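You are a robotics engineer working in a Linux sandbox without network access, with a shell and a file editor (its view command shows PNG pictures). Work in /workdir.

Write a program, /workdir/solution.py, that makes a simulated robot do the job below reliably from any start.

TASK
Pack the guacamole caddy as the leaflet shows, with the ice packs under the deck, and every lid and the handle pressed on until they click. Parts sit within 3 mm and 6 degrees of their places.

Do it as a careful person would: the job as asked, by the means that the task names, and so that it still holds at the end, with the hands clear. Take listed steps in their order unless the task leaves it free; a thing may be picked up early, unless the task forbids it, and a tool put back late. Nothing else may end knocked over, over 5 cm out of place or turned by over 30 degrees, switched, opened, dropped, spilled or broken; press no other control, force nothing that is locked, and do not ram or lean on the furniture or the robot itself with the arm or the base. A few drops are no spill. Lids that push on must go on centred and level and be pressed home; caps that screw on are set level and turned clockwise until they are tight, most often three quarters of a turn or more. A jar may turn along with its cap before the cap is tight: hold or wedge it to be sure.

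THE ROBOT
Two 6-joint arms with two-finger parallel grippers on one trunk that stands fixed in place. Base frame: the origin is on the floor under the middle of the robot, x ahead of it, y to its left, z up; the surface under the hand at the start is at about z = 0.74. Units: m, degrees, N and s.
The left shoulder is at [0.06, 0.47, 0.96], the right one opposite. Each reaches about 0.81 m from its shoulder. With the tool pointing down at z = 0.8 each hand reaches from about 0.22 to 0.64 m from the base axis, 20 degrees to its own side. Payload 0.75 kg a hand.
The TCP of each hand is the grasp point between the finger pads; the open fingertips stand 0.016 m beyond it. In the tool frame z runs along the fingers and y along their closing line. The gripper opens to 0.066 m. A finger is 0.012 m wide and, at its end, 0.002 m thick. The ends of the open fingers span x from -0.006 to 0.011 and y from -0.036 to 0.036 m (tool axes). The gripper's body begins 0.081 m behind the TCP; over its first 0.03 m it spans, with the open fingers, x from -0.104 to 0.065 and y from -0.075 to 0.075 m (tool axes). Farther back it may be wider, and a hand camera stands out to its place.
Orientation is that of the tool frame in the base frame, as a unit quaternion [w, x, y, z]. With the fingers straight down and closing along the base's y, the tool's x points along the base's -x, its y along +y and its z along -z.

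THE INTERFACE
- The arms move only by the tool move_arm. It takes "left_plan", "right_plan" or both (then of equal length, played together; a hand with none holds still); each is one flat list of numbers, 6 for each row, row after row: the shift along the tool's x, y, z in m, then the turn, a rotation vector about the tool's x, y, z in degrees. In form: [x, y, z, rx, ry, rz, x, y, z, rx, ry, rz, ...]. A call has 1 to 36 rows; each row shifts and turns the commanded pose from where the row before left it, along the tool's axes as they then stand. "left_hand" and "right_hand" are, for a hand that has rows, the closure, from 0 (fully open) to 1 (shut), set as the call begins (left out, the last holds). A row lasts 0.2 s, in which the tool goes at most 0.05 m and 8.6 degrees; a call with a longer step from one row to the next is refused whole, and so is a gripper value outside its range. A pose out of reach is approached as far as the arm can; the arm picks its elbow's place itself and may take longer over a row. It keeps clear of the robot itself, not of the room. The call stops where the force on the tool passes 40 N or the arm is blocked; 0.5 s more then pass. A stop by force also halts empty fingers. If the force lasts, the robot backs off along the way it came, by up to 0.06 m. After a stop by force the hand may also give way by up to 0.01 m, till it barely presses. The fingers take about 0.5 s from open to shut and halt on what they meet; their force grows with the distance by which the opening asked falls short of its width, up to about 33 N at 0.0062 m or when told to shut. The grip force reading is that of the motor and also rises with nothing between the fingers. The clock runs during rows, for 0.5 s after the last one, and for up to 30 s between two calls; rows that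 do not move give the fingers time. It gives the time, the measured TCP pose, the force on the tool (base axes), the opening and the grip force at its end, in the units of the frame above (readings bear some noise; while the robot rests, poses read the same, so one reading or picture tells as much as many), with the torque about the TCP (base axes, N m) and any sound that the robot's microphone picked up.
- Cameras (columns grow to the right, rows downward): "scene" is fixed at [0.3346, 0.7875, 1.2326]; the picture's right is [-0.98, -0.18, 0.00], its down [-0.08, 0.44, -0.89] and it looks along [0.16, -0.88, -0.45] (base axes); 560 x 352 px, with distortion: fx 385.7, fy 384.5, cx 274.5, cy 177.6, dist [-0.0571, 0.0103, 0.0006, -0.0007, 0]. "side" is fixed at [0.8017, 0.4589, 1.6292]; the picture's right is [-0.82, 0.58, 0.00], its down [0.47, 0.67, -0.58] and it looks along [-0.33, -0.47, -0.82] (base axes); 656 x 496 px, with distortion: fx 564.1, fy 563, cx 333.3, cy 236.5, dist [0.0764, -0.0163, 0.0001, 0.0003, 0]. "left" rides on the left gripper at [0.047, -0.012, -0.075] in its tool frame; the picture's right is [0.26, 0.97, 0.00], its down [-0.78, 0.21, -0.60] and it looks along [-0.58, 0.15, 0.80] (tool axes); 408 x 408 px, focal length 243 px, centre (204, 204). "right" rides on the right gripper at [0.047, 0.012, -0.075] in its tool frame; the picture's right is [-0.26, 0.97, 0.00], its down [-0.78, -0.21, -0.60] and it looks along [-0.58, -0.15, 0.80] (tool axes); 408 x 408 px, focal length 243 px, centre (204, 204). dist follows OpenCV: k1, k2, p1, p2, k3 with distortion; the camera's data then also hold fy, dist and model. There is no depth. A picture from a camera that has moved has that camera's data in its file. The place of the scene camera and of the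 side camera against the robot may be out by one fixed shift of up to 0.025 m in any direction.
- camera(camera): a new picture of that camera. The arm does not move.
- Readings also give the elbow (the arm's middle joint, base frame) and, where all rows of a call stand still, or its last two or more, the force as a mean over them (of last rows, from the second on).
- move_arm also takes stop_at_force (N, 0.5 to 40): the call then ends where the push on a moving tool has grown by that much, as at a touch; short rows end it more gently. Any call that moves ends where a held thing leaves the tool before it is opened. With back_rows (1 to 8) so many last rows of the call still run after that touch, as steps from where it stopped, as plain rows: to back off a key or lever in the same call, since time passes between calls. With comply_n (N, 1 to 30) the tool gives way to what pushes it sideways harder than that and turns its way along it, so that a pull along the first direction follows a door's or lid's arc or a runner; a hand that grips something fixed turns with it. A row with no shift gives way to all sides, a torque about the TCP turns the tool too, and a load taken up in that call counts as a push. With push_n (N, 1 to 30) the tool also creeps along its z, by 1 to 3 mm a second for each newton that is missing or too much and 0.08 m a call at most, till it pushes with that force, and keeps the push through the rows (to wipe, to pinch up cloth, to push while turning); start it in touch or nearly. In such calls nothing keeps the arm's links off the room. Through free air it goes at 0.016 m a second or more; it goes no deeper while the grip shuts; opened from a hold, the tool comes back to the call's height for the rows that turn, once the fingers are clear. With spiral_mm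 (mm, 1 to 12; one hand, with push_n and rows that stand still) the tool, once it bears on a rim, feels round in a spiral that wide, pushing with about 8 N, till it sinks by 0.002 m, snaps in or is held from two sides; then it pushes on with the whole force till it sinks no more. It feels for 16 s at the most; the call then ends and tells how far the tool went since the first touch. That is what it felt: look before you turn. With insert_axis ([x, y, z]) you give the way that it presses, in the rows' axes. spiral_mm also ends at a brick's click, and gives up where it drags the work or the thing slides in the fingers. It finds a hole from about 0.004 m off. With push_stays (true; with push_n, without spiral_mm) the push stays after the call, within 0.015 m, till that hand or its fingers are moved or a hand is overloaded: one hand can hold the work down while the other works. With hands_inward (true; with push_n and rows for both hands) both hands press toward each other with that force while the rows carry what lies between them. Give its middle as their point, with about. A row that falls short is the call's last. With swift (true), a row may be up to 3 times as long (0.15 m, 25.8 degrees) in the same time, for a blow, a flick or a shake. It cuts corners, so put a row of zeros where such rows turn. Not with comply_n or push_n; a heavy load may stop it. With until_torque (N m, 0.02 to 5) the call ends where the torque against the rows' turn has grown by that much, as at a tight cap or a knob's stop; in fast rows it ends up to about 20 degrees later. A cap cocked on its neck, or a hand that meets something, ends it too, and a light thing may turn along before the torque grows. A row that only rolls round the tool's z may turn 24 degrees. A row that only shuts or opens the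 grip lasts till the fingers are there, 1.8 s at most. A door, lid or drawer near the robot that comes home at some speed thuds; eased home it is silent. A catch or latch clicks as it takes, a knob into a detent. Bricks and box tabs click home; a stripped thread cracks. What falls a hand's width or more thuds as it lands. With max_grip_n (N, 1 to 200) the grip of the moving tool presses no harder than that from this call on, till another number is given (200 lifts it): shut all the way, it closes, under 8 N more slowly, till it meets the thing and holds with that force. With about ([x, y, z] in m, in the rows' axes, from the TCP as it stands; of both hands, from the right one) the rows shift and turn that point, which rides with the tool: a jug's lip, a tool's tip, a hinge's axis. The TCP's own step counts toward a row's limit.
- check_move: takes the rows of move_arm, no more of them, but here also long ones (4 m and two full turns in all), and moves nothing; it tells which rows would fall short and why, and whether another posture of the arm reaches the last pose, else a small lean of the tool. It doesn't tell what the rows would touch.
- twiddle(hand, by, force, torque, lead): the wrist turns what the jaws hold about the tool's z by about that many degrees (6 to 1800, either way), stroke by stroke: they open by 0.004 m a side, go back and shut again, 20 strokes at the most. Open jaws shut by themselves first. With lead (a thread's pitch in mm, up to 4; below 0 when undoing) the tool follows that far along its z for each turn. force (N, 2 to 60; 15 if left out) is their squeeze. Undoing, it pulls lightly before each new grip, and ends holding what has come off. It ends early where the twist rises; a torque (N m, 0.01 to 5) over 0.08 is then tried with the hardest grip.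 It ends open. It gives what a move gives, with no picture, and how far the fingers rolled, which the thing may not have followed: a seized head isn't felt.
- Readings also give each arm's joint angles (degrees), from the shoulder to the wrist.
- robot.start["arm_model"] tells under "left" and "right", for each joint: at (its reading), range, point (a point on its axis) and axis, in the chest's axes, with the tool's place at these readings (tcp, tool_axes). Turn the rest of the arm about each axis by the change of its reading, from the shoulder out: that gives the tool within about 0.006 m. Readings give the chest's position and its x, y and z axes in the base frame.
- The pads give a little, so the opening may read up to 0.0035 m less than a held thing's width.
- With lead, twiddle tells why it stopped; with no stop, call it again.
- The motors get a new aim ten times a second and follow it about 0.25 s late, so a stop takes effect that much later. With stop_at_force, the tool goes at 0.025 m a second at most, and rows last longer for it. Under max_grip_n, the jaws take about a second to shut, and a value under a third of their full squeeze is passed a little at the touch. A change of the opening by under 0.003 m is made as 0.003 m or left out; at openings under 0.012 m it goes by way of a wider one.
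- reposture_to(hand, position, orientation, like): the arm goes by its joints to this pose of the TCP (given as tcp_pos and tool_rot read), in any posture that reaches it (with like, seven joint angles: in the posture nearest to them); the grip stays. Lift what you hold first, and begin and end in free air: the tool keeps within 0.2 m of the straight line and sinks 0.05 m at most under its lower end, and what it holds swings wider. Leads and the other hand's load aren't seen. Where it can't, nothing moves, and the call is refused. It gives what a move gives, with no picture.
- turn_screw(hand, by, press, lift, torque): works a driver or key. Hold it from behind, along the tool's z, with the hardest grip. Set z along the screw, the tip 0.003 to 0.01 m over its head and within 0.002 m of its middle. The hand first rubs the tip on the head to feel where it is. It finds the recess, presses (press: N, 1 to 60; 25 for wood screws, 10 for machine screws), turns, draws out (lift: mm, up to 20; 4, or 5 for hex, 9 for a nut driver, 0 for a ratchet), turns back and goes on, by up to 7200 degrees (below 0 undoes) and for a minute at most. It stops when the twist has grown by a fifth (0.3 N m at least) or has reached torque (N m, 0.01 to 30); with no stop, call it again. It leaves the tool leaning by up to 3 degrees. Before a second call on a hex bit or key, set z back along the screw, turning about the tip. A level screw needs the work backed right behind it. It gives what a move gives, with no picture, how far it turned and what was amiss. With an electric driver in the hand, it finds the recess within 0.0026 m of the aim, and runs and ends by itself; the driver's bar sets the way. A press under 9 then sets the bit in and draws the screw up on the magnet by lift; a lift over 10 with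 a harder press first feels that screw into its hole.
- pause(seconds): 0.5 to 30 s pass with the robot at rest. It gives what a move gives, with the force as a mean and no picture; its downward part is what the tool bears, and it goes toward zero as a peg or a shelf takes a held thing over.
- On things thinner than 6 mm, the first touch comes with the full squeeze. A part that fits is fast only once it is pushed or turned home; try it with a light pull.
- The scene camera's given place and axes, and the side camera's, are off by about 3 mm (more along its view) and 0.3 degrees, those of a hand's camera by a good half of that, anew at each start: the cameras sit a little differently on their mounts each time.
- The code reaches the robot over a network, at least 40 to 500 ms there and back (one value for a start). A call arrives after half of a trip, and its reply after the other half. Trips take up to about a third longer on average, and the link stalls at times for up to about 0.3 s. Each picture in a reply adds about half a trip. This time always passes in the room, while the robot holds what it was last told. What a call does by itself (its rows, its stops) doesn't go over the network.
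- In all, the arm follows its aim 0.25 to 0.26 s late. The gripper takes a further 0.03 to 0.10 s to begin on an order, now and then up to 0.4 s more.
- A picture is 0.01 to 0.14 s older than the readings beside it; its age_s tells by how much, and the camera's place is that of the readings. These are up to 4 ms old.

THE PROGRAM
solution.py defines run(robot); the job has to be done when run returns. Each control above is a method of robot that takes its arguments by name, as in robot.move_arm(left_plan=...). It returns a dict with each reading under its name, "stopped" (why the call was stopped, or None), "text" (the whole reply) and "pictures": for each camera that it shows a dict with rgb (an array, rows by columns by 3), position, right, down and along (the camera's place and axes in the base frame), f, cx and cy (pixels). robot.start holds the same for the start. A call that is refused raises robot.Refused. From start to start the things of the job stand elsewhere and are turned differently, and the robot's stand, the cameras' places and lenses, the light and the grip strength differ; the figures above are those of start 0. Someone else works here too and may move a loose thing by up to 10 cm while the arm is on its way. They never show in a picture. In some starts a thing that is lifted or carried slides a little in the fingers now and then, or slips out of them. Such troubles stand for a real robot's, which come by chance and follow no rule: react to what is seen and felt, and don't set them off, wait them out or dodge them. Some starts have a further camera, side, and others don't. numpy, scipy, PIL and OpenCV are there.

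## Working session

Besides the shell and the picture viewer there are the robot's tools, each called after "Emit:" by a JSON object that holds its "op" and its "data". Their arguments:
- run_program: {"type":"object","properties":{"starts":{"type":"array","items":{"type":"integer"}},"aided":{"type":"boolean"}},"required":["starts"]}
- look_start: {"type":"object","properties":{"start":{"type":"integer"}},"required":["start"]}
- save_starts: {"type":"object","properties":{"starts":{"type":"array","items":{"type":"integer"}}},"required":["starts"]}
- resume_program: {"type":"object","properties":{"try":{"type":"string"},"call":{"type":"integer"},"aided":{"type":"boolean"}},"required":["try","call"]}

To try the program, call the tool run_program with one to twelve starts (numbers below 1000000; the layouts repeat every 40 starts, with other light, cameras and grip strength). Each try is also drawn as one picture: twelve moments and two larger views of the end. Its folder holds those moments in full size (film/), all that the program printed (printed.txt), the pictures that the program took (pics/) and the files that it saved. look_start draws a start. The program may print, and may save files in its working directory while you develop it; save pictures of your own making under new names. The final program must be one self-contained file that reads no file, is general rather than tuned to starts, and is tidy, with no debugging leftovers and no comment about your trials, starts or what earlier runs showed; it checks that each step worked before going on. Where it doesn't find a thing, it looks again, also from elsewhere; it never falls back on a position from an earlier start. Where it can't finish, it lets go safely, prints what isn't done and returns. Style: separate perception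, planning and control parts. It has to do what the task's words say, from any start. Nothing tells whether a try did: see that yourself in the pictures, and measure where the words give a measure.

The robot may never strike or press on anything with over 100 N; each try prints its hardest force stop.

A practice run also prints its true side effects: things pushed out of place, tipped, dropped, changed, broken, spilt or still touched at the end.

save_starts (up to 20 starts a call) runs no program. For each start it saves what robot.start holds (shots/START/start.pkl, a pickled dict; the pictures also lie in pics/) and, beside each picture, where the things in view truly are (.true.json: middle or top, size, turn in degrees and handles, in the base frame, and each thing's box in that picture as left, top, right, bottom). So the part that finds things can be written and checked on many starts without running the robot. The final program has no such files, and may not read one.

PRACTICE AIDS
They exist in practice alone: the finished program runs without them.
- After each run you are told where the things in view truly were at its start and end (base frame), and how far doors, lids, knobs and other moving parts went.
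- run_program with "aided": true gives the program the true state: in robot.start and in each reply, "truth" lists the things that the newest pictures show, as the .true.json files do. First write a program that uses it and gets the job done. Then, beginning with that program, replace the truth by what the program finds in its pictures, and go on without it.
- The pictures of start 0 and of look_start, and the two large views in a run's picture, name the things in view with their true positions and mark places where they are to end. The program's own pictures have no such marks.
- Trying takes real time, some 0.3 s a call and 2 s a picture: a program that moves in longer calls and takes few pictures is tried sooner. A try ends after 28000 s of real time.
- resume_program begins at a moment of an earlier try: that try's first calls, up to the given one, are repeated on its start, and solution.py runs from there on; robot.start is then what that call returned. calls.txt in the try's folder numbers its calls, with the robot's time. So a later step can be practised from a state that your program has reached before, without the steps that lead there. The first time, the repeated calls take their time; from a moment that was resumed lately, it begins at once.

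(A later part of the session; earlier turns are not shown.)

```bash
cd /workdir && cat src/h_task.py src/e_planning.py
```

```text
# ======================================================================
# The job
# ======================================================================

PATIENCE = 8
SURVEY = {"left": [(0.26, 0.06, 1.05, 0, 0), (0.43, 0.06, 1.0, -10, 18), (0.48, 0.27, 1.0, 0, 14), (0.26, 0.33, 1.05, 0, 0)],
          "right": [(0.26, -0.45, 1.05, 0, 0), (0.48, -0.46, 1.0, 0, 14), (0.46, -0.2, 1.0, 10, 14), (0.26, -0.2, 1.05, 0, 0)]}


class Packer:
    """Works through the leaflet, one step at a time; each step starts from whatever the last one left."""

    def __init__(self, robot):
        self.robot, self.left, self.right = robot, Arm(robot, "left"), Arm(robot, "right")
        self.left.peer, self.right.peer = self.right, self.left
        self.scene = Scene([self.left, self.right])
        self.planner = Planner(self.scene)
        self.hands = Hands(self.scene, self.planner)
        self.seats, self.packed = leaflet(self.scene), []
        self.berthed, self.failures = False, 0

    def survey(self):
        views = []
        for arm in self.scene.arms:
            for x, y, z, azimuth, pitch in SURVEY[arm.side]:
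                arm.glide(self.planner.tucked(arm, pointing((x, y, z), azimuth, pitch)), 0.04)
                views.append(View(arm, arm.picture()))
        self.scene.open_with(views)

    def seek(self, part):
        """Looks for a part from one viewpoint after another, beginning where it was last."""
        for arm, point in self.planner.round(part.world()[:3, 3]):
            if not part.found:
                self.hands.visit(arm, point, part, (0.2, 0.25, 0.3))
        if not part.found:
            raise Trouble(f"the {part.kind} is nowhere to be seen")

    def stage(self, part, grasps, goal, bodies, limit=np.inf):
        """Puts a part on the table, from where the right hand brings it to a goal for less than limit; else False."""
        plan = self.planner.relay(part, grasps, self.right, goal, bodies)
        if plan is None or plan[2] > limit:
            return False
        if self.hands.load is not part:
            self.hands.take(part, plan[0])
        self.hands.set_down(plan[1])
        return True

    def put_aside(self):
        """Frees the hand that holds something."""
        part, grasp = self.hands.load, self.hands.grasp
        if part is self.scene.base:
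            self.hands.release()
            self.scene.stand(part)
            return
        seat = next(seat for seat in self.seats[len(self.packed):] if seat.kind == part.kind)
        if not self.stage(part, [grasp], self.foresee(seat), []):
            raise Trouble(f"there is no room to put the {part.kind} down")

    def foresee(self, seat):
        """About where a seat will be once the base is in reach and the parts below it are in."""
        if seat.carrier is self.scene.base:
            return (seat.carrier.world() if self.berthed else self.planner.reserved[-1][1]) @ seat.pose
        return self.foresee(next(each for each in self.seats if each.kind == seat.carrier.kind)) @ seat.pose

    def fetch_base(self):
        """One step toward having the base within the right hand's reach: clears a part away, or draws the base."""
        base = self.scene.base
        berth, blocking = self.planner.berth(self.right, base)
        self.planner.reserved = [(base.shape, pose) for pose in self.planner.sweep(base.world(), berth)]
        if blocking:
            part = blocking[0]
            goal = self.foresee(next(seat for seat in self.seats if seat.kind == part.kind))
            if not self.stage(part, self.planner.grasps(part, self.scene.arms), goal, []):
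                raise Trouble(f"the {part.kind} can't be cleared away")
            return
        grasp = self.planner.transfer(base, self.planner.grasps(base, [self.right]), berth)
        if grasp is None:
            raise Trouble("the base can't be reached")
        self.hands.draw(base, grasp, berth)
        self.planner.reserved, self.berthed = [], True

    def fill(self, seat):
        """One step toward filling a seat: brings a part into it, or nearer."""
        goal, part = place_of(seat), self.hands.load
        if part is None:
            part = min((each for each in self.scene.of_kind(seat.kind) if each not in self.packed),
                       key=lambda each: (each.parent is None, not each.found, each.world()[0, 3]))
            self.seek(part)
            grasps = self.planner.grasps(part, self.scene.arms)
            grasp = self.planner.transfer(part, grasps, goal)
            limit = grasp.cost - 2 if grasp else np.inf
            if limit > 9 and self.stage(part, grasps, goal, self.scene.bodies(part), limit):
                return
            if grasp is None:
                raise Trouble(f"the {part.kind} can't be reached")
            self.hands.take(part, grasp)
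        self.hands.insert(seat)
        self.hands.verify(self.hands.grasp.arm, part, seat)
        self.packed.append(part)
        self.failures = 0

    def step(self):
        seat, load = self.seats[len(self.packed)], self.hands.load
        if self.scene.ground is None:
            self.survey()
            for part in self.scene.parts:
                self.seek(part)
        elif load and (self.failures % 2 == 0 or load.kind != seat.kind or not self.berthed):
            self.put_aside()
        elif not self.scene.base.found:
            self.seek(self.scene.base)
        elif not self.berthed:
            self.fetch_base()
        else:
            self.fill(seat)

    def work(self):
        while len(self.packed) < len(self.seats) and self.failures < PATIENCE:
            try:
                self.step()
            except (Trouble, self.robot.Refused) as trouble:
                print(f"Trying again: {trouble}")
                self.failures += 1

    def finish(self):
        """Leaves the hands empty and clear, and says what is left undone."""
        for action in (self.put_aside, self.hands.release):
            if self.hands.load:
                with suppress(Trouble, self.robot.Refused):
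                    action()
        for arm in self.scene.arms:
            with suppress(Trouble, self.robot.Refused):
                self.hands.park(arm)
        undone = [seat.kind for seat in self.seats[len(self.packed):]]
        print(f"Not packed: {', '.join(undone)}." if undone else "The caddy is packed.")


def run(robot):
    packer = Packer(robot)
    packer.work()
    packer.finish()


# ======================================================================
# Planning
# ======================================================================

# Where the fingers take a part (mm, degrees): the middle of the bite, the way that the hand faces, the width
# between the pads, the height of the fingertips, how far up the pads the bite lies, and the opening to come with.
Grip = namedtuple("Grip", "at heading width floor depth opening")
GRIPS = {
    "base": [Grip((-78.5, y), heading, 3, 42, 7, 26) for y in (-80, -40, 0) for heading in (90, -90)],
    "deck": [Grip(at, heading + flip, width, 1.5, 3, width + 16) for flip in (0, 180) for at, heading, width in
             (((0, -16), 90, 26), ((-36, -52), 0, 26), ((36, -52), 0, 26), ((-36, 32), 0, 50))],
    "ice": [Grip((0, 0), 90, 55, 7.5, 3, 66)],
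    "tub": [Grip((0, 0), 90, 54, 33, 7, 66)],
    "cover": [Grip((0, 0), 90, 13, 12, 6, 36)],
    "lid": [Grip((0, 0), 0, 16, 11.5, 6, 36)],
    "shaker": [Grip((0, 0), 0, 23, 76, 9, 42)],
    "handle": [Grip((0, 0), 90, 22, 124, 11, 44)],
    **{colour: [Grip((0, 0), 0, 50, 33, 8, 66)] for colour in CUP_HOLES},
}
PITCHES = (0, 5, 10, 15, 20, 25, 30, 35, 39, 42, 45)
LEANS = {"handle": (0, 10, -10, 20, -20), "ice": (0, 5, -5), "tub": (0, 5, -5)}
RISE = 70 * MM
# A place for a part: its pose on a carrier, the depth from the first possible touch, and whether it must click.
Seat = namedtuple("Seat", "kind carrier pose depth snaps")
# A way to hold a part: the tool's pose in the part's frame.
Grasp = namedtuple("Grasp", "cost arm grip hold")


def leaflet(scene):
    """The seats in the order of the leaflet's steps."""
    base, deck, tub = (scene.of_kind(kind)[0] for kind in ("base", "deck", "tub"))
    cups = [scene.of_kind(colour)[0] for colour in CUP_HOLES]

    def seat(kind, carrier, at, height, depth, yaw=0, snaps=False):
        return Seat(kind, carrier, flat(at[0] * MM, at[1] * MM, height * MM, yaw), depth * MM, snaps)

    return [*[seat("ice", base, (0, side * ICE_POCKET), 4, 5, 90) for side in SIDES],
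            seat("deck", base, (0, 0), 44, 13),
            seat("tub", deck, TUB_SLOT, -19, 27, 90),
            *[seat(each.kind, deck, CUP_HOLES[each.kind], -18, 26) for each in cups],
            seat("cover", tub, (0, 0), 44, 6, snaps=True),
            *[seat("lid", each, (0, 0), 44, 6, snaps=True) for each in cups],
            seat("shaker", deck, SHAKER_HOLE, -40, 48),
            seat("handle", base, (0, 0), 28, 29, snaps=True)]


def place_of(seat):
    return seat.carrier.world() @ seat.pose if seat.carrier else seat.pose


def lattice(low, high, spacing):
    """Points on the faces of a box (mm)."""
    points = np.array(list(product(*[np.linspace(a, b, int((b - a) / spacing) + 2) for a, b in zip(low, high)])))
    return points[((points == low) | (points == high)).any(1)] * MM


def finger_points():
    rings = [FINGER[:4] + (FINGER[4:] - FINGER[:4]) * share for share in np.linspace(0, 1, 17)]
    return np.concatenate([*rings, *[(ring + ring[[2, 3, 0, 1]]) / 2 for ring in rings], CARRIAGE])


FINGER_POINTS = finger_points()
BODY_POINTS = np.concatenate([
    lattice((-35, -76, -100), (20, 76, -75), 18), lattice((40, -26, -100), (65, 26, -71), 14),
    lattice((-104, -40, -111), (-45, 40, -90), 22), lattice((-120, -40, -145), (-45, 40, -111), 22),
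    lattice((-45, -40, -220), (45, 40, -100), 35)])
BODY_MARGIN = 6 * MM


def holding(grip, pitch, lean):
    rot = pointing(0, grip.heading, pitch, lean)[:3, :3]
    tips = np.concatenate([jaw(FINGER[:4], grip.width * MM, side) for side in SIDES]) @ rot.T
    bite = rot @ (2.8, 0, 16 - grip.depth) * MM
    return frame(np.r_[np.multiply(grip.at, MM) - bite[:2], grip.floor * MM - tips[:, 2].min()], rot)


def likenesses(part):
    """The turns that leave a part as it is."""
    return [flat(0, 0, 0, yaw) for yaw in range(0, 360, part.period or 15)]


class Planner:
    """Chooses grasps, resting places, viewpoints and routes from what the scene holds."""

    def __init__(self, scene):
        self.scene = scene
        self.reserved = []

    @staticmethod
    def room(points, bodies):
        return min([shape.room(carry(inverse(pose), points)).min() for shape, pose in bodies], default=1)

    def hand_room(self, pose, opening, bodies):
        fingers = np.concatenate([jaw(FINGER_POINTS, opening, side) for side in SIDES])
        return min(self.room(carry(pose, fingers), bodies),
                   self.room(carry(pose, BODY_POINTS), [*bodies, (SHAPES["stand"], np.eye(4))]) - BODY_MARGIN)

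    @staticmethod
    def strain(arm, pose, rise):
        """What it costs an arm to work at a pose and that far above it; infinite out of reach."""
        q = arm.joints(pose)
        slack = arm.linkage.slack(q)
        if slack > 0:
            slack = min(slack, arm.linkage.slack(arm.joints(raised(pose, rise))))
        return np.inf if slack <= 0 else abs(q[5]) / 120 + 10 / (slack + 2)

    def best_turn(self, arm, part, pose, hold, opening, bodies, limit=np.inf):
        """The cost of the easiest of a part's likenesses for a hand with this hold, and that likeness."""
        best = np.inf, None
        turns = [(self.strain(arm, pose @ like @ hold, RISE), like) for like in likenesses(part)]
        for cost, like in sorted(turns, key=lambda each: each[0]):
            if cost >= min(best[0], limit):
                break
            room = self.hand_room(pose @ like @ hold, opening, bodies) / MM
            if room > 0 and cost + 10 / (room + 2) < min(best[0], limit):
                best = cost + 10 / (room + 2), like
        return best

    @staticmethod
    def styles(part):
        """The ways to hold a part, each with what it costs to tip the hand and to hold it off its middle."""
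        options = [(pitch / 12 + abs(lean) / 15 + abs(grip.at[0]) / 15, grip, pitch, lean)
                   for grip in GRIPS[part.kind] for pitch in PITCHES for lean in LEANS.get(part.kind, [0])]
        return [(cost, grip, holding(grip, pitch, lean)) for cost, grip, pitch, lean in sorted(options)]

    def grasps(self, part, arms):
        """All the ways in which these arms can take a part where it lies, the easiest first."""
        bodies, found = self.scene.bodies(part), []
        for arm, (cost, grip, hold) in product(arms, self.styles(part)):
            extra, like = self.best_turn(arm, part, part.world(), hold, grip.opening * MM, bodies)
            if like is not None:
                found.append(Grasp(cost + extra, arm, grip, like @ hold))
        return sorted(found, key=lambda grasp: grasp.cost)

    def setting(self, grasp, part, goal, limit=np.inf):
        """The cost of setting a part down at a goal, and the likeness of the goal to aim for."""
        opening = (grasp.grip.width + 2) * MM
        return self.best_turn(grasp.arm, part, goal, grasp.hold, opening, self.scene.bodies(part), limit)

    def transfer(self, part, grasps, goal, limit=np.inf):
        """The best of these grasps for bringing a part to a goal, or None."""
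        best = None
        for grasp in grasps:
            if grasp.cost < limit:
                cost = grasp.cost + self.setting(grasp, part, goal, limit - grasp.cost)[0]
                if cost < limit:
                    best, limit = grasp._replace(cost=cost), cost
        return best

    def spots(self, part):
        """Free places on the bare table, each with the room around it."""
        ground = self.scene.ground
        clearance = ground.clearance(self.scene.bodies(part) + self.reserved)
        step = 0.01 if part.kind == "deck" else 0.03
        places = np.array(list(product(np.arange(0.24, 0.44, step), np.arange(-0.52, 0.3, 0.03), [TABLE])))
        for yaw in range(0, part.period or 1, 15):
            rooms = sample(clearance, ground.cells(places[:, None] + part.shape.hull @ turn(Z, yaw).T)).min(1)
            for place, room in zip(places[rooms > 14 * MM], rooms[rooms > 14 * MM]):
                yield flat(*place, yaw), min(room, 50 * MM)

    def relay(self, part, grasps, arm, goal, bodies):
        """How to put a part down so that an arm can bring it on to a goal among bodies: grasp, spot, onward cost."""
        onward = [Grasp(cost + self.best_turn(arm, part, goal, hold, grip.width * MM, bodies)[0], arm, grip, hold)
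                  for cost, grip, hold in self.styles(part)]
        onward = sorted(onward, key=lambda grasp: grasp.cost)[:8]
        # The middle of the table is kept for what has to pass from one hand to the other.
        passing = all(grasp.arm is not arm for grasp in grasps)
        options = [(40 * max(spot[1, 3] + 0.3, 0) * (not passing) + 0.06 / room + 2 * distance(spot, part.world()), spot)
                   for spot, room in self.spots(part)]
        best = np.inf, None
        for cost, spot in sorted(options, key=lambda option: option[0]):
            if not grasps or cost + grasps[0].cost + onward[0].cost + 2 > best[0]:
                break
            first = self.transfer(part, grasps[:8], spot, best[0] - cost - onward[0].cost)
            second = first and self.transfer(part, onward, spot, best[0] - cost - first.cost)
            if second:
                best = cost + first.cost + second.cost, (first, spot, second.cost)
        return best[1]

    @staticmethod
    def sweep(start, end, count=7):
        step = gap(end, start)
        return [nudged(start, step * share) for share in np.linspace(0, 1, count)]

    def in_the_way(self, base, poses):
        return [part for part in self.scene.parts if part.found and part is not base and part.parent is not base
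                and self.room(carry(part.world(), part.shape.hull), [(base.shape, pose) for pose in poses]) < 14 * MM]

    def stretch(self, arm, pose):
        """How far the arm has to reach out to the farthest seat of a base at this pose."""
        seats = carry(pose, np.array([(*at, 0) for at in (*CUP_HOLES.values(), TUB_SLOT, (0, -ICE_POCKET))]) * MM)
        return np.linalg.norm((seats - arm.linkage.shoulder)[:, :2], axis=1).max()

    def berth(self, arm, base):
        """Where to draw the base so that an arm reaches all its seats: firm on the board, with little to clear."""
        start, options = base.world(), []
        for dx, dy, yaw in product(np.arange(-0.18, 0.01, 0.01), np.arange(-0.08, 0.041, 0.01), range(0, 31, 10)):
            pose = flat(start[0, 3] + dx, start[1, 3] + dy, BOARD, yaw)
            if self.scene.ground.beyond(carry(pose, [(0, SOCKET * MM, 0), (-70 * MM, 0, 0)])).max() < -12 * MM:
                options.append((100 * max(self.stretch(arm, pose) - 0.58, 0) + 5 * np.hypot(dx, dy) - yaw / 30, pose))
        best = np.inf, start, []
        for cost, pose in sorted(options, key=lambda option: option[0]):
            if cost > best[0]:
                break
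            blocking = self.in_the_way(base, self.sweep(start, pose))
            cost += sum(50 if part.kind == "deck" else 2.5 for part in blocking)
            if cost < best[0]:
                best = cost, pose, blocking
        return best[1:]

    def tucked(self, arm, pose):
        """The pose, drawn toward the shoulder as far as it takes to reach it."""
        inward = unit((arm.linkage.shoulder - pose[:3, 3]) * [1, 1, 0])
        for _ in range(20):
            if arm.joints(pose)[2] > arm.linkage.low[2]:
                break
            pose = nudged(pose, np.r_[5 * MM * inward, 0, 0, 0])
        return pose

    def route(self, arm, goal):
        """Poses from the hand to a goal: as low as clears everything, for the hand and for what it holds."""
        start = arm.world()
        held = [part for part in self.scene.parts if part.parent is arm]
        bodies = self.scene.around(arm, *held) + [(SHAPES["board"], self.scene.ground.board)]

        def room(pose):
            return min([self.hand_room(pose, arm.width, bodies)]
                       + [self.room(carry(pose @ part.local, part.shape.hull), bodies) for part in held])

        needed = min(15 * MM, room(start) - 2 * MM, room(goal) - 2 * MM)
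        poses = arm.path(start, goal, 0.03)
        if all(room(pose) > needed for pose in poses):
            return poses
        for level in np.arange(max(start[2, 3], goal[2, 3]), 1.12, 0.02):
            over = [self.tucked(arm, raised(pose, level - pose[2, 3])) for pose in (start, goal)]
            poses = arm.path(*over, 0.03)
            if all(room(pose) > 15 * MM for pose in poses):
                break
        return arm.path(start, over[0], 0.02) + over[:1] + poses + over[1:] + arm.path(over[1], goal, 0.02)

    def viewpoints(self, arm, target, ranges):
        """Poses that show a point in the free half of the picture, the handiest first."""
        bearing = np.degrees(np.arctan2(*(target - arm.linkage.shoulder)[1::-1]))
        options = sorted(product(ranges, range(10, 56, 15), range(-60, 61, 20)),
                         key=lambda option: 20 * option[0] + abs(option[1] - 25) / 30 + abs(option[2]) / 20)
        bodies, (*_, other) = self.scene.bodies(), self.scene.around(arm)
        for reach, pitch, swing in options:
            pose = pointing(target, bearing + swing, pitch) @ frame((0.02, 0, -reach))
            if (arm.linkage.slack(arm.joints(pose)) > 2 and self.hand_room(pose, WIDEST, bodies) > 25 * MM
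                    and self.hand_room(pose, WIDEST, [other]) > 50 * MM):
                yield pose

    def lookout(self, arm, part, carrier):
        """The viewpoint that would tell most of how a part in the other hand stands to its carrier; None if none helps."""
        scene, view = self.scene, copy(self.scene.views[arm])
        view.opening = WIDEST
        view.refresh()
        known, base = scene.between(part, carrier), scene.base
        shift = transport((part.world() - base.world())[:3, 3])
        sights = [(each.shape, each.world(), scene.around(arm, each)) for each in (part, base)]
        vague = [np.diag(spread(size, size, size / 3, size / 3) ** -2) for size in (30, 1.5)]
        poses = [pose for end in np.unique(np.r_[part.ends(), [0 * Z]], axis=0)
                 for pose in self.viewpoints(arm, carry(part.world(), end), (0.12, 0.17, 0.24))]
        best = 0.85 * part.doubt(known), None
        for pose in [arm.world()] + poses:
            view.pose = pose @ arm.lens
            of_part, of_base = (np.linalg.inv(view.promise(*sight) + info) for sight, info in zip(sights, vague))
            left = known - known @ np.linalg.solve(known + of_part + shift @ of_base @ shift.T, known)
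            cost = part.doubt(left) * (1 + min(distance(pose, arm.world()), 0.15))
            if cost < best[0]:
                best = cost, pose
        return best[1]

    def round(self, near):
        """Points all over the work area, the nearest first, each with the arm that is to look at it."""
        points = carry(self.scene.ground.board, list(product((-0.27, -0.1, 0.06), np.linspace(-0.44, 0.44, 6), [0.02])))
        points = np.r_[[(*near[:2], BOARD)], points]
        return [(min(self.scene.arms, key=lambda arm: np.linalg.norm(point - arm.linkage.shoulder)), point)
                for point in sorted(points, key=lambda point: np.linalg.norm(point - near))]
```

```bash
cd /workdir && cat src/d_scene.py src/b_parts.py
```

```text
# ======================================================================
# Perception: what is known of the whole scene
# ======================================================================


SLIP = np.r_[0.6 * MM, 0.1 * MM, 0.6 * MM, np.radians([0.5, 1.5, 0.3])]


class Part:
    """A part of the kit. Its pose is kept against its parent: the room (None), a hand or the caddy's base."""

    def __init__(self, kind):
        self.kind, self.shape, self.period = kind, SHAPES[kind], PERIODS.get(kind, 0)
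        self.mark = MARKS.get(kind, self.shape)
        self.size = self.shape.high[1]
        self.colour = self.mark.lofts[0].colour
        self.parent = self.seen_in = None
        self.local, self.found = flat(0.5, 0, BOARD), False

    def world(self):
        return self.local if self.parent is None else self.parent.world() @ self.local

    def ends(self):
        """The two ends of its foot, or twice its middle if it is round."""
        return np.outer(SIDES, Y) * self.size * (self.period > 0)

    def doubt(self, cov):
        """By how much an end may be off sideways, given the covariance of its pose."""
        levers = [transport(self.world()[:3, :3] @ end)[:2] for end in self.ends()]
        return np.sqrt(max(np.trace(lever @ cov @ lever.T) for lever in levers))


class Scene:
    """One Kalman filter over the errors of both arms' readings and the poses of all parts."""

    def __init__(self, arms):
        self.arms, self.parts, self.ground = arms, [Part(kind) for kind in KIT], None
        ends = np.cumsum([0] + [len(Arm.SPREAD)] * len(arms) + [6] * len(self.parts))
        self.slots = {body: np.arange(a, b) for body, a, b in zip(arms + self.parts, ends, ends[1:])}
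        self.cov = np.diag(np.r_[np.tile(Arm.SPREAD, len(arms)), np.zeros(6 * len(self.parts))] ** 2)
        self.postures = {arm: arm.q for arm in arms}
        self.base, self.views = self.of_kind("base")[0], {}

    def of_kind(self, kind):
        return [part for part in self.parts if part.kind == kind]

    def bodies(self, *without):
        return [(part.shape, part.world()) for part in self.parts if part.found and part not in without]

    def around(self, arm, *without):
        """The parts, and the other hand."""
        return self.bodies(*without) + [(SHAPES["hand"], arm.peer.world())]

    def save(self):
        return (self.cov.copy(), [arm.error.copy() for arm in self.arms],
                [(part.parent, part.local, part.found) for part in self.parts])

    def restore(self, state):
        self.cov = state[0].copy()
        for arm, error in zip(self.arms, state[1]):
            arm.error = error.copy()
        for part, place in zip(self.parts, state[2]):
            part.parent, part.local, part.found = place

    def locate(self, body, q=None):
        """The pose of a hand, a part or the room, and how it moves with each entry of the state."""
        motion = np.zeros((6, len(self.cov)))
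        if body is None:
            return np.eye(4), motion
        if body in self.arms:
            pose, motion[:, self.slots[body]] = body.locate(body.q if q is None else q)
            return pose, motion
        above, motion = self.locate(body.parent)
        pose = above @ body.local
        motion = transport(pose[:3, 3] - above[:3, 3]) @ motion
        motion[:, self.slots[body]] += np.kron(np.eye(2), above[:3, :3])
        return pose, motion

    def relate(self, part, body, q=None):
        """The poses of a part and of a body, and how the part moves against the body."""
        (pose, motion), (other, others) = self.locate(part), self.locate(body, q)
        return pose, other, motion - transport(pose[:3, 3] - other[:3, 3]) @ others

    def between(self, part, body):
        """The covariance of a part's pose against a body."""
        motion = self.relate(part, body)[2]
        return motion @ self.cov @ motion.T

    def correct(self, part, body, local, info, pull=0, q=None):
        """Takes in a measurement of a part's pose against a body; info is its inverse covariance."""
        total = np.zeros(len(self.cov))
        for _ in range(2):
            pose, other, motion = self.relate(part, body, q)
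            gain = self.cov @ motion.T @ np.linalg.inv(np.eye(6) + info @ motion @ self.cov @ motion.T)
            step = gain @ (pull + info @ (gap(other @ local, pose) + motion @ total)) - total
            total += step
            for arm in self.arms:
                arm.error += step[self.slots[arm]]
            for each in self.parts:
                each.local = nudged(each.local, step[self.slots[each]])
        self.cov -= gain @ info @ motion @ self.cov
        self.cov = (self.cov + self.cov.T) / 2

    def shake(self, body, deviations):
        """Allows that a part has moved against its parent, or a hand against its readings (base axes)."""
        axes = np.eye(3) if body in self.arms else self.locate(body.parent)[0][:3, :3].T
        noise, slots = np.kron(np.eye(2), axes) * deviations, self.slots[body][-6:]
        self.cov[np.ix_(slots, slots)] += noise @ noise.T

    def age(self, arm, q):
        """Lets what was learnt at the last posture fade with the way that the arm has come."""
        keep = np.exp(-np.abs(q - self.postures[arm]).max() / 40 - 0.02)
        slots, self.postures[arm] = self.slots[arm][-6:], q
        arm.error[-6:] *= keep
        self.cov[slots] *= keep
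        self.cov[:, slots] *= keep
        self.shake(arm, Arm.SPREAD[-6:] * np.sqrt(1 - keep ** 2))

    def attach(self, part, parent):
        for arm in self.arms:
            self.age(arm, arm.q)
        pose, above, motion = self.relate(part, parent)
        change = np.eye(len(self.cov))
        change[self.slots[part]] = np.kron(np.eye(2), above[:3, :3].T) @ motion
        self.cov = change @ self.cov @ change.T
        part.parent, part.local = parent, inverse(above) @ pose

    def pinch(self, part, arm, hold):
        """Lets a part ride on a hand whose fingers have drawn it to their middle and squared it, as in hold."""
        self.attach(part, arm)
        self.shake(part, spread(1.5, 0.5, 0.7, 1.5))
        hand = arm.world()
        rows = (np.kron(np.eye(2), hand[:3, :3].T) @ transport((hand - part.world())[:3, 3]))[[1, 5]]
        self.correct(part, arm, inverse(hold), rows.T @ np.diag([0.4 * MM, np.radians(1)] ** np.array(-2.0)) @ rows)

    def slip(self, part, scale=1):
        """Allows that a held part has slid between the pads, or swung about their closing line."""
        noise, slots = transport(part.local[:3, 3] - 10 * MM * Z) * SLIP * scale, self.slots[part]
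        self.cov[np.ix_(slots, slots)] += noise @ noise.T

    def assume(self, part, pose, deviations):
        """Starts anew on a part: it stands in the room at about this pose."""
        part.parent, part.local, part.found = None, pose, True
        self.cov[self.slots[part]] = self.cov[:, self.slots[part]] = 0
        self.shake(part, deviations)

    def lose(self, part):
        self.assume(part, part.world(), np.zeros(6))
        part.found = False

    def level(self, part, carrier, height):
        """Takes in that a part rests level on a carrier, at this height."""
        local = inverse(carrier.world()) @ part.world()
        info = np.diag(spread(1000, 0.3, 0.3, 1000) ** -2)
        self.correct(part, carrier, flat(*local[:2, 3], height, yaw_of(local)), info)

    def loosen(self, part):
        """Allows that a part has been pushed a little since it was last seen."""
        self.shake(part, spread(3, 0.5 + tilt_of(part.world()) / 8, 0.5 + tilt_of(part.world()) / 4, 3))

    def resting(self, part, x, y, yaw):
        """How a part lies at this place, on the board, on the table or across the edge, and how sure that is."""
        pose, level, unsure = flat(x, y, BOARD, yaw), spread(15, 0.3, 0.2, 15), spread(15, 5, 9, 15)
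        if part.kind == "deck":
            return flat(x, y, BOARD + 4 * MM, yaw), spread(15, 8, 1, 15)
        if self.ground is None or part.kind in ("base", "handle"):
            return pose, level
        beyond = self.ground.beyond(pose[:3, 3])
        outward, over = self.ground.board[:3, beyond.argmax()], beyond.max()
        outward = outward * np.sign(outward @ (pose - self.ground.board)[:3, 3])
        radius = (part.shape.points[part.shape.points[:, 2] < MM] @ pose[:3, :3].T @ outward).max()
        if over < 0:
            return pose, level if over < -10 * MM else unsure
        if over > radius:
            return flat(x, y, TABLE, yaw), level if over > radius + 10 * MM else unsure
        slope = np.arcsin(min((BOARD - TABLE) / (over + radius), 0.5))
        return nudged(pose, np.r_[-over * np.tan(slope) * Z, np.cross(Z, outward) * slope]), unsure

    def stand(self, part, within=np.inf):
        """Starts anew on a part that rests about where it is thought to be."""
        pose, deviations = self.resting(part, *part.world()[:2, 3], yaw_of(part.world()))
        self.assume(part, pose, np.minimum(deviations, within))

    def hidden(self, view, part, pose):
        """The pixels that tell nothing of a part there, as others stand before it or have its colour."""
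        mask = np.zeros(view.free.shape, bool)
        for other in self.parts:
            if other.found and other is not part:
                nearer = distance(other.world(), view.pose) < distance(pose, view.pose)
                if nearer or other.parent is part or other.colour == part.colour:
                    mask |= view.silhouette(other.shape, other.world())
        return mask

    def measure(self, view, part, start=None):
        """The best fit of a part to a picture, near where it is expected; None if the picture can't tell."""
        pose, hand, motion = self.relate(part, view.arm, view.q)
        view.pose, cov = hand @ view.arm.lens, motion @ self.cov @ motion.T + 1e-12 * np.eye(6)
        if sample(view.free, view.project(carry(pose, part.shape.hull))).mean() < 0.05:
            return None
        doubt = np.sqrt(cov[0, 0] + cov[1, 1])
        if start is None and doubt > max(0.1 * part.size, distance(pose, view.pose) / 60) and part.parent is None:
            swing = 2.5 * np.degrees(np.sqrt(cov[5, 5])) * (part.period > 0)
            start, share, _ = view.match(part.mark, pose, 2.5 * doubt, swing, self.hidden(view, part, pose))
            if share < 0.4:
                return None
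        start, others = pose if start is None else start, self.around(view.arm, part)
        fit = view.fit(part.shape, pose, cov, start, others)
        if fit and fit.support < 0.8:
            again = view.fit(part.shape, pose, cov, fit.pose, others, least=8)
            fit = again if again and again.support > fit.support else fit
        return fit

    def accept(self, view, part, fit):
        self.correct(part, view.arm, view.arm.lens @ inverse(view.pose) @ fit.pose, fit.info, fit.pull, view.q)
        view.pose, part.seen_in = view.arm.locate(view.q)[0] @ view.arm.lens, view

    def track(self, view, part, least):
        """Learns from a known part in a picture. False if it should show there and doesn't."""
        fit = self.measure(view, part)
        if fit and fit.support > least:
            self.accept(view, part, fit)
        return not (fit and fit.support < 0.55 and fit.count > 30)

    def recover(self, view, part):
        """Tries again on a part that didn't fit where it was expected, allowing for a greater move."""
        before, first = self.save(), self.measure(view, part)
        for deviations in (spread(4, 4, 6, 6), spread(10, 10, 15, 15)) if first else ():
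            self.shake(part, deviations)
            fit = self.measure(view, part)
            if fit and fit.support > 0.75 and fit.support * fit.count > first.support * first.count:
                return self.accept(view, part, fit)
            self.restore(before)

    def candidates(self, view, part):
        """Poses at which a part might lie, from patches of its colour that no other part accounts for."""
        places = view.ground(BOARD + (part.mark.low + part.mark.high)[2] / 2)
        patches = (view.chance[part.colour] * view.free > 0.5) & self.within(places)
        for other in self.parts:
            if other.found and other is not part and other.colour == part.colour:
                patches &= ~grown(view.silhouette(other.shape, other.world()), 3)
        _, _, stats, centres = cv2.connectedComponentsWithStats(np.uint8(grown(~grown(~patches, 1), 2)))
        width, length = np.sort(part.mark.high - part.mark.low)[1:]
        for index in np.argsort(-stats[1:, 4])[:6] + 1:
            place = places[round(centres[index, 1]), round(centres[index, 0])]
            area = width * length * (view.focal / np.linalg.norm(place - view.pose[:3, 3])) ** 2
            if stats[index, 4] < 0.15 * area:
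                continue
            pose = self.resting(part, *place[:2], 0)[0]
            hidden = self.hidden(view, part, pose)
            rough = view.match(part.mark, flat(*pose[:3, 3]), 0.4 * length, min(part.period / 2, 90), hidden)[0]
            nearest = yaw_of(part.world()) + wrap(yaw_of(rough) - yaw_of(part.world()), 180)
            for yaw in range(0, max(part.period, 1), 180):
                pose = self.resting(part, *rough[:2, 3], nearest + yaw)[0]
                pose, share, contrast = view.match(part.mark, pose, 0.15 * length, 10 * (part.period > 0), hidden)
                if share > 0.6 and contrast > 0.2 and self.within(pose[:3, 3]):
                    yield pose

    def within(self, places):
        """Whether places lie on the work area: the board, and the table before and beside it."""
        x, y = places[..., 0], places[..., 1]
        if self.ground is None:
            return (0.15 < x) & (x < 0.8) & (np.abs(y) < 0.8)
        beyond = self.ground.beyond(places)
        return (x > 0.15) & ((beyond[..., 0] < 0) | (x < self.ground.board[0, 3])) & (beyond[..., 1] < 0.15)

    def search(self, view, part, least):
        """Looks for a part all over a picture. What was known of it stays if it is not found."""
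        before, results = self.save(), []
        for pose in list(self.candidates(view, part)):
            self.assume(part, *self.resting(part, *pose[:2, 3], yaw_of(pose)))
            fit = self.measure(view, part, pose)
            if fit and fit.support > least and not self.crowds(part, fit.pose):
                results.append((fit, self.save()))
            self.restore(before)
        if results:
            fit, state = max(results, key=lambda result: result[0].support)
            self.restore(state)
            self.accept(view, part, fit)

    def crowds(self, part, pose):
        """Whether a part at this pose would share its room with one of its own colour."""
        return any(other.shape.distance(carry(inverse(other.world()) @ pose, part.shape.points)).min() < -3 * MM
                   for other in self.parts if other.found and other is not part and other.colour == part.colour)

    def turn_to(self, view):
        for arm in self.arms:
            self.age(arm, view.q if arm is view.arm else arm.q)
        view.refresh()
        self.views[view.arm] = view

    def study(self, view, least=0.7):
        """Updates the scene from a picture: fits the parts that are known, and seeks the rest."""
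        self.turn_to(view)
        amiss = [part for part in self.parts if part.found and not self.track(view, part, least)]
        for part in amiss:
            if part.parent is None and not self.track(view, part, least):
                self.search(view, part, least + 0.03)
        for kind in dict.fromkeys(KIT):
            for part in [part for part in self.of_kind(kind) if not part.found]:
                self.search(view, part, least + 0.03)
                if not part.found:
                    break

    def look(self, arm):
        view = View(arm, arm.picture())
        self.study(view)
        return view

    def agreement(self, view):
        """How well the scene explains a picture."""
        self.turn_to(view)
        fits = [self.measure(view, part) for part in self.parts if part.found]
        return sum(np.sqrt(fit.count) * (fit.support - 0.6) for fit in fits if fit)

    def open_with(self, views):
        """Works through the first pictures. As one early misfit can mislead all others, it does so in several orders."""
        for arm in self.arms:
            arm.lens = fit_lens([view for view in views if view.arm is arm])
        blank, trials = self.save(), []
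        for order in (views, views[::-1], views[2::3] + views[1::3] + views[::3]):
            self.restore(blank)
            for view in order:
                self.study(view, 0.8)
            trials.append((sum(map(self.agreement, views)), self.save()))
        self.restore(max(trials, key=lambda trial: trial[0])[1])
        self.ground = Ground(views, self.bodies())
        self.cov *= 4
        for part in self.parts:
            if part.found:
                self.stand(part)
        for view in views:
            self.study(view)
        self.ground = Ground(views, self.bodies())


# ======================================================================
# The kit, the leaflet's layout and the gripper
# ======================================================================

TABLE = 0.74
BOARD = TABLE + 12 * MM
WIDEST = 66 * MM
SIDES = (-1, 1)


def bevel(z, a, b, r, size, top=True):
    """Rings that round off a loft's top or bottom edge."""
    way = 1 if top else -1
    rings = [(z - way * size * (1 - np.sin(t)), *(max(v - size * (1 - np.cos(t)), 0.2) for v in (a, b, r)))
             for t in np.radians([0, 30, 60, 90])]
    return rings[::way]


def block(a, b, bottom, top, colour, at=(0, 0), r=0.1, **options):
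    return Loft([(bottom, a, b, r), (top, a, b, r)], colour, (*at, 0), **{"creases": (1,), **options})


def rod(r, bottom, top, colour, at=(0, 0), **options):
    return block(r, r, bottom, top, colour, at, r, **options)


def bar(r, start, end, colour, **options):
    way = np.subtract(end, start)
    rot = turn(X, np.degrees(np.arctan2(-way[1], way[2])))
    return Loft([(0, r), (np.linalg.norm(way), r)], colour, start, rot, **options)


def cup(colour):
    return Shape(Loft([(0, 21), (26, 22.5), (26.01, 24.9), (50, 24.9)], colour, creases=(3,), unseen=(1,)),
                 rod(23.3, 46, 50, "", hollow=True, unseen=(0,)))


CUP_HOLES = {"red": (36, -16), "purple": (36, -88), "green": (-36, -16), "yellow": (-36, -88)}
SHAKER_HOLE, TUB_SLOT, ICE_POCKET, SOCKET = (0, 29), (0, 82), 78, 140
BEND = [(115 + 25 * np.cos(t), 110 + 25 * np.sin(t)) for t in np.radians([0, 30, 60, 90])]

SHAPES = {
    "board": Shape(block(165, 430, 0, 12, "brown", r=15)),
    "stand": Shape(block(160, 900, 500, 920, "black")),
    "hand": Shape(block(92, 76, -220, -75, "black", (-28, 0)),
                  Loft([(-75, 30, 76, 2), (-48, 30, 62, 2), (16, 8, 36, 2)], "black")),
    "base": Shape(
        block(80, 131, 0, 57, "teal", r=8),
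        block(77, 128, 4, 57, "teal", r=5, hollow=True, unseen=(0,)),
        *[rod(10.5, 25, 57, "teal", (0, s * SOCKET)) for s in SIDES],
        *[Loft([(28, 5.4), (54.5, 5.4), (57, 7.7)], "teal", (0, s * SOCKET, 0), hollow=True, creases=(1,), unseen=(0,))
          for s in SIDES],
        *[block(4.5, 14, 4, 44, "teal", (s * 72.5, t * 114), plain=True) for s in SIDES for t in SIDES]),
    "deck": Shape(
        block(76, 127, 0, 8, "white", r=6),
        *[rod(23.3, 0, 8, "white", at, hollow=True) for at in CUP_HOLES.values()],
        rod(12.6, 0, 8, "white", SHAKER_HOLE, hollow=True),
        block(55, 25, 0, 8, "white", TUB_SLOT, hollow=True)),
    "ice": Shape(Loft(bevel(0, 27.5, 55, 4.5, 4, top=False) + bevel(18, 27.5, 55, 4.5, 4), "blue")),
    "tub": Shape(Loft([(0, 23.5, 53.5, 4.5), (27, 23.5, 53.5, 4.5), (27.01, 27, 57, 7), (50, 27, 57, 7)], "cream",
                      creases=(3,), unseen=(1,)),
                 block(25, 55, 46, 50, "cream", r=5, hollow=True, unseen=(0,))),
    "cover": Shape(Loft([(0, 30.5, 60.5, 7.5)] + bevel(10, 30.5, 60.5, 7.5, 3), "lime"),
                   Loft([(10, 6.5, 24, 2)] + bevel(24, 6.5, 24, 2, 1.5), "lime", unseen=(0,))),
    "lid": Shape(rod(28.5, 0, 9, "white"), rod(8, 9, 24, "white", unseen=(0,))),
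    "shaker": Shape(rod(11.6, 0, 80, "orange", unseen=(0,)),
                    Loft([(80, 11.6)] + bevel(96, 11.6, 11.6, 11.6, 4), "steel", unseen=(0,))),
    "handle": Shape(
        bar(11, (0, -54, 135), (0, 54, 135), "teal"),
        *[bar(5, (0, s * a[0], a[1]), (0, s * b[0], b[1]), "steel", unseen=(0, 1), plain=a in BEND[:3])
          for s in SIDES for a, b in zip([(SOCKET, 0), *BEND], [*BEND, (54, 135)])]),
    **{colour: cup(colour) for colour in CUP_HOLES},
}

KIT = ["base", "deck", "ice", "ice", "tub", "cover", *CUP_HOLES, "lid", "lid", "lid", "lid", "shaker", "handle"]
# The portion by whose colour a part is found, where that is not the whole of it.
MARKS = {"tub": Shape(block(25, 55, 44, 48, "avocado", r=4)), "shaker": Shape(rod(11.6, 10, 80, "orange")),
         "handle": Shape(bar(9, (0, -52, 135), (0, 52, 135), "teal"))}
# The turn after which a part looks the same; 0 for round ones.
PERIODS = {"deck": 360, "base": 180, "ice": 180, "tub": 180, "cover": 180, "handle": 180}

# Corners of a finger and of its carriage in the tool's frame, with y from the pad outward.
FINGER = np.array([(7.6, 0.7, 16), (7.6, 2.8, 16), (-2, 0.7, 16), (-2, 2.8, 16),
                   (25, 3, -48), (21.5, 27, -48), (-30, 9, -48), (-30, 29, -48)]) * MM
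CARRIAGE = np.array([(x, y, z) for x, y in ((27, 2), (27, 31), (-30, 8), (-30, 31)) for z in (-47, -75)]) * MM


def jaw(corners, opening, side):
    return (corners + opening / 2 * Y) * [1, side, 1]
```

```bash
cd /workdir && cat src/f_arm.py; cat build.py
```

```text
# ======================================================================
# Control: one arm
# ======================================================================


class Linkage:
    """Kinematics of an arm. Angles are in degrees: waist, shoulder, elbow, forearm, pitch, roll."""

    USED = [0, 1, 3, 4, 5, 6]

    def __init__(self, model, chest):
        point = np.array(model["point"])
        upper, fore = point[3] - point[1], point[5] - point[3]
        self.shoulder = np.array(chest) + point[1]
        self.upper, self.fore = np.linalg.norm(upper), np.linalg.norm(fore)
        self.hand = np.linalg.norm(model["tcp"] - point[5])
        self.bend = np.degrees(np.arctan2(upper[:2] @ unit(fore[:2]), upper[2])) - model["at"][1]
        self.links = (0 * Z, self.upper * turn(Y, self.bend)[:, 2], 0 * Z, self.fore * Z, 0 * Z, self.hand * Z)
        self.low, self.high = (np.array(model["range"])[self.USED] + [8, -8]).T
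        self.low[[2, 4]] = self.bend + 20, 15
        pose = frame(np.array(chest) + model["tcp"], np.array(model["tool_axes"]).T)
        axes = self.forward(self.solve(pose))[1][3:].T
        self.signs = np.sign((axes * np.array(model["axis"])[self.USED]).sum(1))

    def forward(self, q):
        """The tool's pose, and how it moves for each radian of each joint."""
        rot, place, axes, points = np.eye(3), self.shoulder, [], []
        for axis, angle, link in zip((Z, Y, Y, Z, Y, Z), q, self.links):
            axes.append(rot @ axis)
            points.append(place)
            rot = rot @ turn(axis, angle)
            place = place + rot @ link
        return frame(place, rot), np.hstack([np.cross(axes, place - np.array(points)), axes]).T

    def solve(self, pose):
        """The elbow-up angles for a pose; one that is too far gets a straight arm."""
        x, y, z = pose[:3, 3] - self.hand * pose[:3, 2] - self.shoulder
        span = np.clip(np.sqrt(x * x + y * y + z * z), 0.05, self.upper + self.fore - MM)
        bearing, slope = np.degrees([np.arctan2(y, x), np.arctan2(np.hypot(x, y), z)])
        up, down = (np.degrees(np.arccos((a * a + span * span - b * b) / (2 * a * span)))
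                    for a, b in ((self.upper, self.fore), (self.fore, self.upper)))
        wrist = (turn(Z, bearing) @ turn(Y, slope + down)).T @ pose[:3, :3]
        hand = np.arctan2(wrist[1, 2], wrist[0, 2]), np.arccos(np.clip(wrist[2, 2], -1, 1)), \
            np.arctan2(wrist[2, 1], -wrist[2, 0])
        return np.array([bearing, slope - up - self.bend, up + down + self.bend, *np.degrees(hand)])

    def slack(self, q):
        """How many degrees the angles stay off the ends of their useful range."""
        return np.minimum(q - self.low, self.high - q).min(-1)


class Friction:
    """Learns by how many degrees each joint's aim has to lead it before it moves.

    The unknowns are the error of the pose believed to be commanded (6), each joint's bias (6) and half its
    dead band (6), how the shoulder's bias and band grow as it leans out (2), and the weight carried (1)."""

    STIFFNESS = np.array([135, 240, 320, 30, 120, 8.0])
    SCATTER = np.array([0.07, 0.13, 0.18, 0.11, 0.15, 0.14])
    PIVOT = np.array([0.35, 0, 1.0])

    def __init__(self, linkage):
        self.linkage = linkage
        self.state = np.r_[np.zeros(6), 0, -0.6, 0, 0.1, -0.3, 0, 0.12, 0.8, 0.35, 0.08, 0.13, 0.08, -0.7, 0.5, 0]
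        self.cov = np.diag(np.r_[spread(3, 4, 0.6, 0.3), 0.1, 0.4, 0.3, 0.25, 0.3, 0.1,
                                 0.04, 0.3, 0.1, 0.04, 0.05, 0.04, 0.3, 0.3, 0] ** 2)

    def terms(self, q, way):
        pose, motion = self.linkage.forward(q)
        lean = np.eye(6)[1] * q[1] / 50
        return np.c_[np.degrees(np.linalg.solve(motion, transport(pose[:3, 3] - self.PIVOT))), np.eye(6),
                     np.diag(way), lean, lean * way, np.degrees(motion[2] / self.STIFFNESS)]

    def lead(self, q, way, push=0):
        """The lead for joints that move this way, with a push downward of so many newtons on top."""
        terms = self.terms(q, way)
        return terms @ self.state - push * terms[:, -1]

    def doubt(self, entries, deviations):
        self.cov[entries, entries] += np.square(deviations)

    def weigh(self, newtons):
        """Starts anew on the weight carried, from a guess."""
        self.state[-1], self.cov[-1], self.cov[:, -1] = newtons, 0, 0
        self.doubt(-1, 0.6 * newtons)

    def learn(self, q, way, shortfall, aim):
        """Takes in by how much the joints that moved fell short, and gives the commanded pose, corrected."""
        rows = self.terms(q, way)[way != 0]
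        expected = rows @ self.cov @ rows.T + np.diag(self.SCATTER[way != 0] ** 2)
        limit = 2.5 * np.sqrt(np.diag(expected))
        gain = self.cov @ rows.T @ np.linalg.inv(expected)
        self.state += gain @ np.clip(shortfall[way != 0], -limit, limit)
        self.cov -= gain @ rows @ self.cov
        aim = nudged(aim, -transport(aim[:3, 3] - self.PIVOT) @ self.state[:6])
        self.state[:6] = 0
        return aim


class Arm:
    """Moves one hand to true poses, making up for the errors of its readings and for friction.

    error holds what the pictures tell: joint offsets (6), a twist of the hand (6), a shift of the
    arm's foot (3) and a small twist that is only valid near the present posture (6)."""

    SPREAD = np.r_[np.radians([1.5, 1.5, 1.5, 2, 2, 2.5]), [1.5 * MM] * 3, np.radians([0.4] * 3), [2 * MM] * 3,
                   [0.6 * MM] * 3, np.radians([0.15] * 3)]

    def __init__(self, robot, side):
        self.robot, self.side = robot, side
        self.linkage = Linkage(robot.start["arm_model"][side], robot.start["chest position"])
        self.friction = Friction(self.linkage)
        self.error = np.zeros(len(self.SPREAD))
        self.clicks, self.stopped, self.peer = 0, None, None
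        self.read(robot.start)
        hand = self.linkage.forward(self.q)[0]
        self.aim = pointing(hand[:3, 3] + 7 * MM * Z, yaw_of(hand @ frame(rot=turn(Y, 180))))
        self.mount = inverse(hand) @ camera_pose(robot.start["pictures"][side])
        self.lens, self.cast = self.mount, None

    def read(self, reply):
        q = np.array(reply[self.side + "_joint angles"])[Linkage.USED] * self.linkage.signs
        pose, motion = self.linkage.forward(q)
        shift = np.radians(motion[:3])
        miss = reply[self.side + "_tcp_pos"] - pose[:3, 3]
        self.q = q + shift.T @ np.linalg.solve(shift @ shift.T + 1e-5 * np.eye(3), miss)
        self.width = reply[self.side + "_gripper_width"]
        self.force = np.array(reply[self.side + "_ft_force"])

    def move(self, rows, **options):
        reply = self.robot.move_arm(**{self.side + "_plan": np.ravel(rows).tolist()}, **options)
        self.read(reply)
        self.peer.read(reply)
        self.stopped = reply["stopped"]
        self.clicks += any(sound in str(reply.get("heard")) for sound in ("snap", "click"))
        if self.stopped or "out of reach" in reply["text"]:
            self.aim = self.linkage.forward(self.q)[0]
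            self.friction.doubt(np.arange(6), spread(5, 8, 1, 0.5))
            return False
        return True

    def picture(self):
        picture = self.robot.camera(camera=self.side)["pictures"][self.side]
        self.q = self.linkage.solve(camera_pose(picture) @ inverse(self.mount))
        if self.cast is None:
            self.cast = colour_cast(picture)
        return picture

    def locate(self, q):
        """The true pose at these readings, and how it moves with each entry of error."""
        pose, motion = self.linkage.forward(q + np.degrees(self.error[:6]))
        pose = nudged(pose @ nudged(np.eye(4), self.error[6:12]), self.drift())
        return pose, np.hstack([motion, np.kron(np.eye(2), pose[:3, :3]), np.eye(6)[:, :3], np.eye(6)])

    def drift(self):
        return self.error[15:] + np.r_[self.error[12:15], 0, 0, 0]

    def world(self):
        return self.locate(self.q)[0]

    def joints(self, pose):
        pose = nudged(pose, -self.drift()) @ inverse(nudged(np.eye(4), self.error[6:12]))
        return self.linkage.solve(pose) - np.degrees(self.error[:6])

    def path(self, start, end, step):
        """Poses from start to end, about step apart, that turn the way round that the wrist allows."""
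        change = self.joints(end) - self.joints(start)
        swing = change[0] - change[5]
        rest = rotvec(start[:3, :3].T @ turn(Z, -swing) @ end[:3, :3])
        wrists = [pose[:3, 3] - self.linkage.hand * pose[:3, 2] for pose in (start, end)]
        length = max(np.linalg.norm(end[:3, 3] - start[:3, 3]), 0.3 * np.linalg.norm(gap(end, start)[3:]),
                     0.3 * np.radians(abs(swing)) * (abs(swing) > 90))
        poses = []
        for t in np.linspace(0, 1, int(length / step) + 2)[1:]:
            rot = turn(Z, swing * t) @ start[:3, :3] @ spin(rest * t)
            poses.append(frame(wrists[0] + (wrists[1] - wrists[0]) * t + self.linkage.hand * rot[:, 2], rot))
        return poses

    def send(self, aims):
        """Plays a list of joint aims as rows of move_arm; False if they weren't all reached."""
        rows, aim = [], self.aim
        for q in aims:
            step = gap(self.linkage.forward(q)[0], aim)
            count = int(max(np.linalg.norm(step[:3]) / 0.049, np.degrees(np.linalg.norm(step[3:])) / 8.4)) + 1
            for _ in range(count):
                rows.append(np.r_[step[:3] @ aim[:3, :3], np.degrees(step[3:] @ aim[:3, :3])] / count)
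                aim = nudged(aim, step / count)
        self.aim = aim
        return all(self.move(chunk) for chunk in np.array_split(rows, (len(rows) + 35) // 36))

    def drive(self, track, touching=False, push=0):
        """Takes the joints along a track, each aim leading by its friction, and then lets them rest."""
        way, held, ways = np.zeros(6), self.q, []
        for q in track:
            moving = np.abs(q - held) > 0.03
            way, held = np.where(moving, np.sign(q - held), way), np.where(moving, q, held)
            ways.append(way)
        aims = [q + self.friction.lead(q, w, push) for q, w in zip([self.q, *track], [ways[0], *ways])]
        rest = track[-1] + self.friction.lead(track[-1], way * [0.6, 0.5, 0.5, 1, 1, 1])
        self.friction.doubt(np.arange(6, 12), 0.03 + min(0.002 * np.abs(track[-1] - self.q).max(), 0.1))
        if self.send(aims + [aims[-1], rest]):
            short = self.linkage.forward(self.q)[0][2, 3] - self.linkage.forward(track[-1])[0][2, 3]
            if not (push or touching and short > 1.2 * MM):
                self.aim = self.friction.learn(track[-1], way, track[-1] - self.q, self.aim)

    def follow(self, poses, touching=False):
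        """Goes through the poses, easing into the last."""
        track = [self.joints(pose) for pose in poses]
        last = track[-1] - ([self.q] + track)[-2]
        if np.abs(last).max() > 1.5:
            track[-1:] = [track[-1] - last * share for share in (0.4, 0.1, 0)]
        self.drive(track, touching)

    def glide(self, goal, step=0.02):
        self.follow(self.path(self.world(), goal, step))

    def trim(self, goal, focus, size, touching=False, push=0):
        """A short move that brings something of this size, at a point in the tool's frame, to where it is at the goal.

        As each joint that moves adds an error of its own, only those are used that do more good than harm."""
        pose, motion = self.locate(self.q)
        weigh = transport(pose[:3, :3] @ focus) * np.array([1, 1, 0.5, size, size, size])[:, None]
        effect, wanted = weigh @ np.radians(motion[:, :6]), weigh @ gap(goal, pose)
        noise, options = np.square(0.6 * Friction.SCATTER * effect).sum(0), []
        for used in product((0, 1), repeat=6):
            change = np.linalg.lstsq(effect * used, wanted, rcond=None)[0]
            options.append((np.square(effect @ change - wanted).sum() + noise @ used, change))
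        change = min(options, key=lambda option: option[0])[1]
        count = int(distance(goal, pose) / (6 * MM)) + 1
        self.drive([self.q + change * (k + 1) / count for k in range(count)], touching, push)

    def press(self, newtons, point):
        """Pushes straight down through a point of the base frame for a moment, then lets off."""
        pose, motion = self.locate(self.q)
        torque = -(transport(point - pose[:3, 3]) @ motion[:, :6])[2]
        way = np.clip(torque / 0.03, -1, 1)
        aims = [self.q + self.friction.lead(self.q, way) + np.degrees(torque * newtons * share / Friction.STIFFNESS)
                for share in (0, 0.25, 0.5, 0.75, 1, 1, 1, 0.5)]
        self.send(aims + [self.q + self.friction.lead(self.q, way / 2)])

    def stir(self, centre, focus, radius, depth):
        """Leads a point of the tool's frame round a widening spiral about a centre and back, aiming a depth lower."""
        pose, motion = self.locate(self.q)
        point = carry(pose, focus)
        effect = np.radians(transport(point - pose[:3, 3]) @ motion[:, :6])[:3, [0, 1, 4]]
        track, sunk = [], np.linalg.solve(effect, np.r_[(centre - point)[:2], -depth])
        for k in range(1, 35):
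            angle, change = k * np.pi / 5, np.zeros(6)
            change[[0, 1, 4]] = sunk
            change[[0, 4]] += np.linalg.solve(effect[:2, ::2], [np.cos(angle), np.sin(angle)]) * radius * min(k / 26, 1, (34 - k) / 4)
            track.append(self.q + change)
        self.drive(track, push=1e-3)

    def jaws(self, opening, squeeze=200):
        closure = float(np.clip(1 - opening / WIDEST, 0, 1))
        self.move(np.zeros(6), max_grip_n=squeeze, **{self.side + "_hand": closure})
import sys,glob,json
final='final' in sys.argv
opt=dict(a.split('=') for a in sys.argv[1:] if '=' in a)
opt={k:int(v) if v.isdigit() else v for k,v in opt.items()}
if 'ckpt' in opt: opt['ckpt']='/workdir/runs/'+opt['ckpt']
s=''.join(open(f).read() for f in sorted(glob.glob('/workdir/src/*.py')) if not(final and 'z_dev' in f))
s=s.replace('@@DEV@@',json.dumps(opt)); compile(s,'solution.py','exec'); open('/workdir/solution.py','w').write(s); print(len(s.split('\n')),'lines',opt)
```

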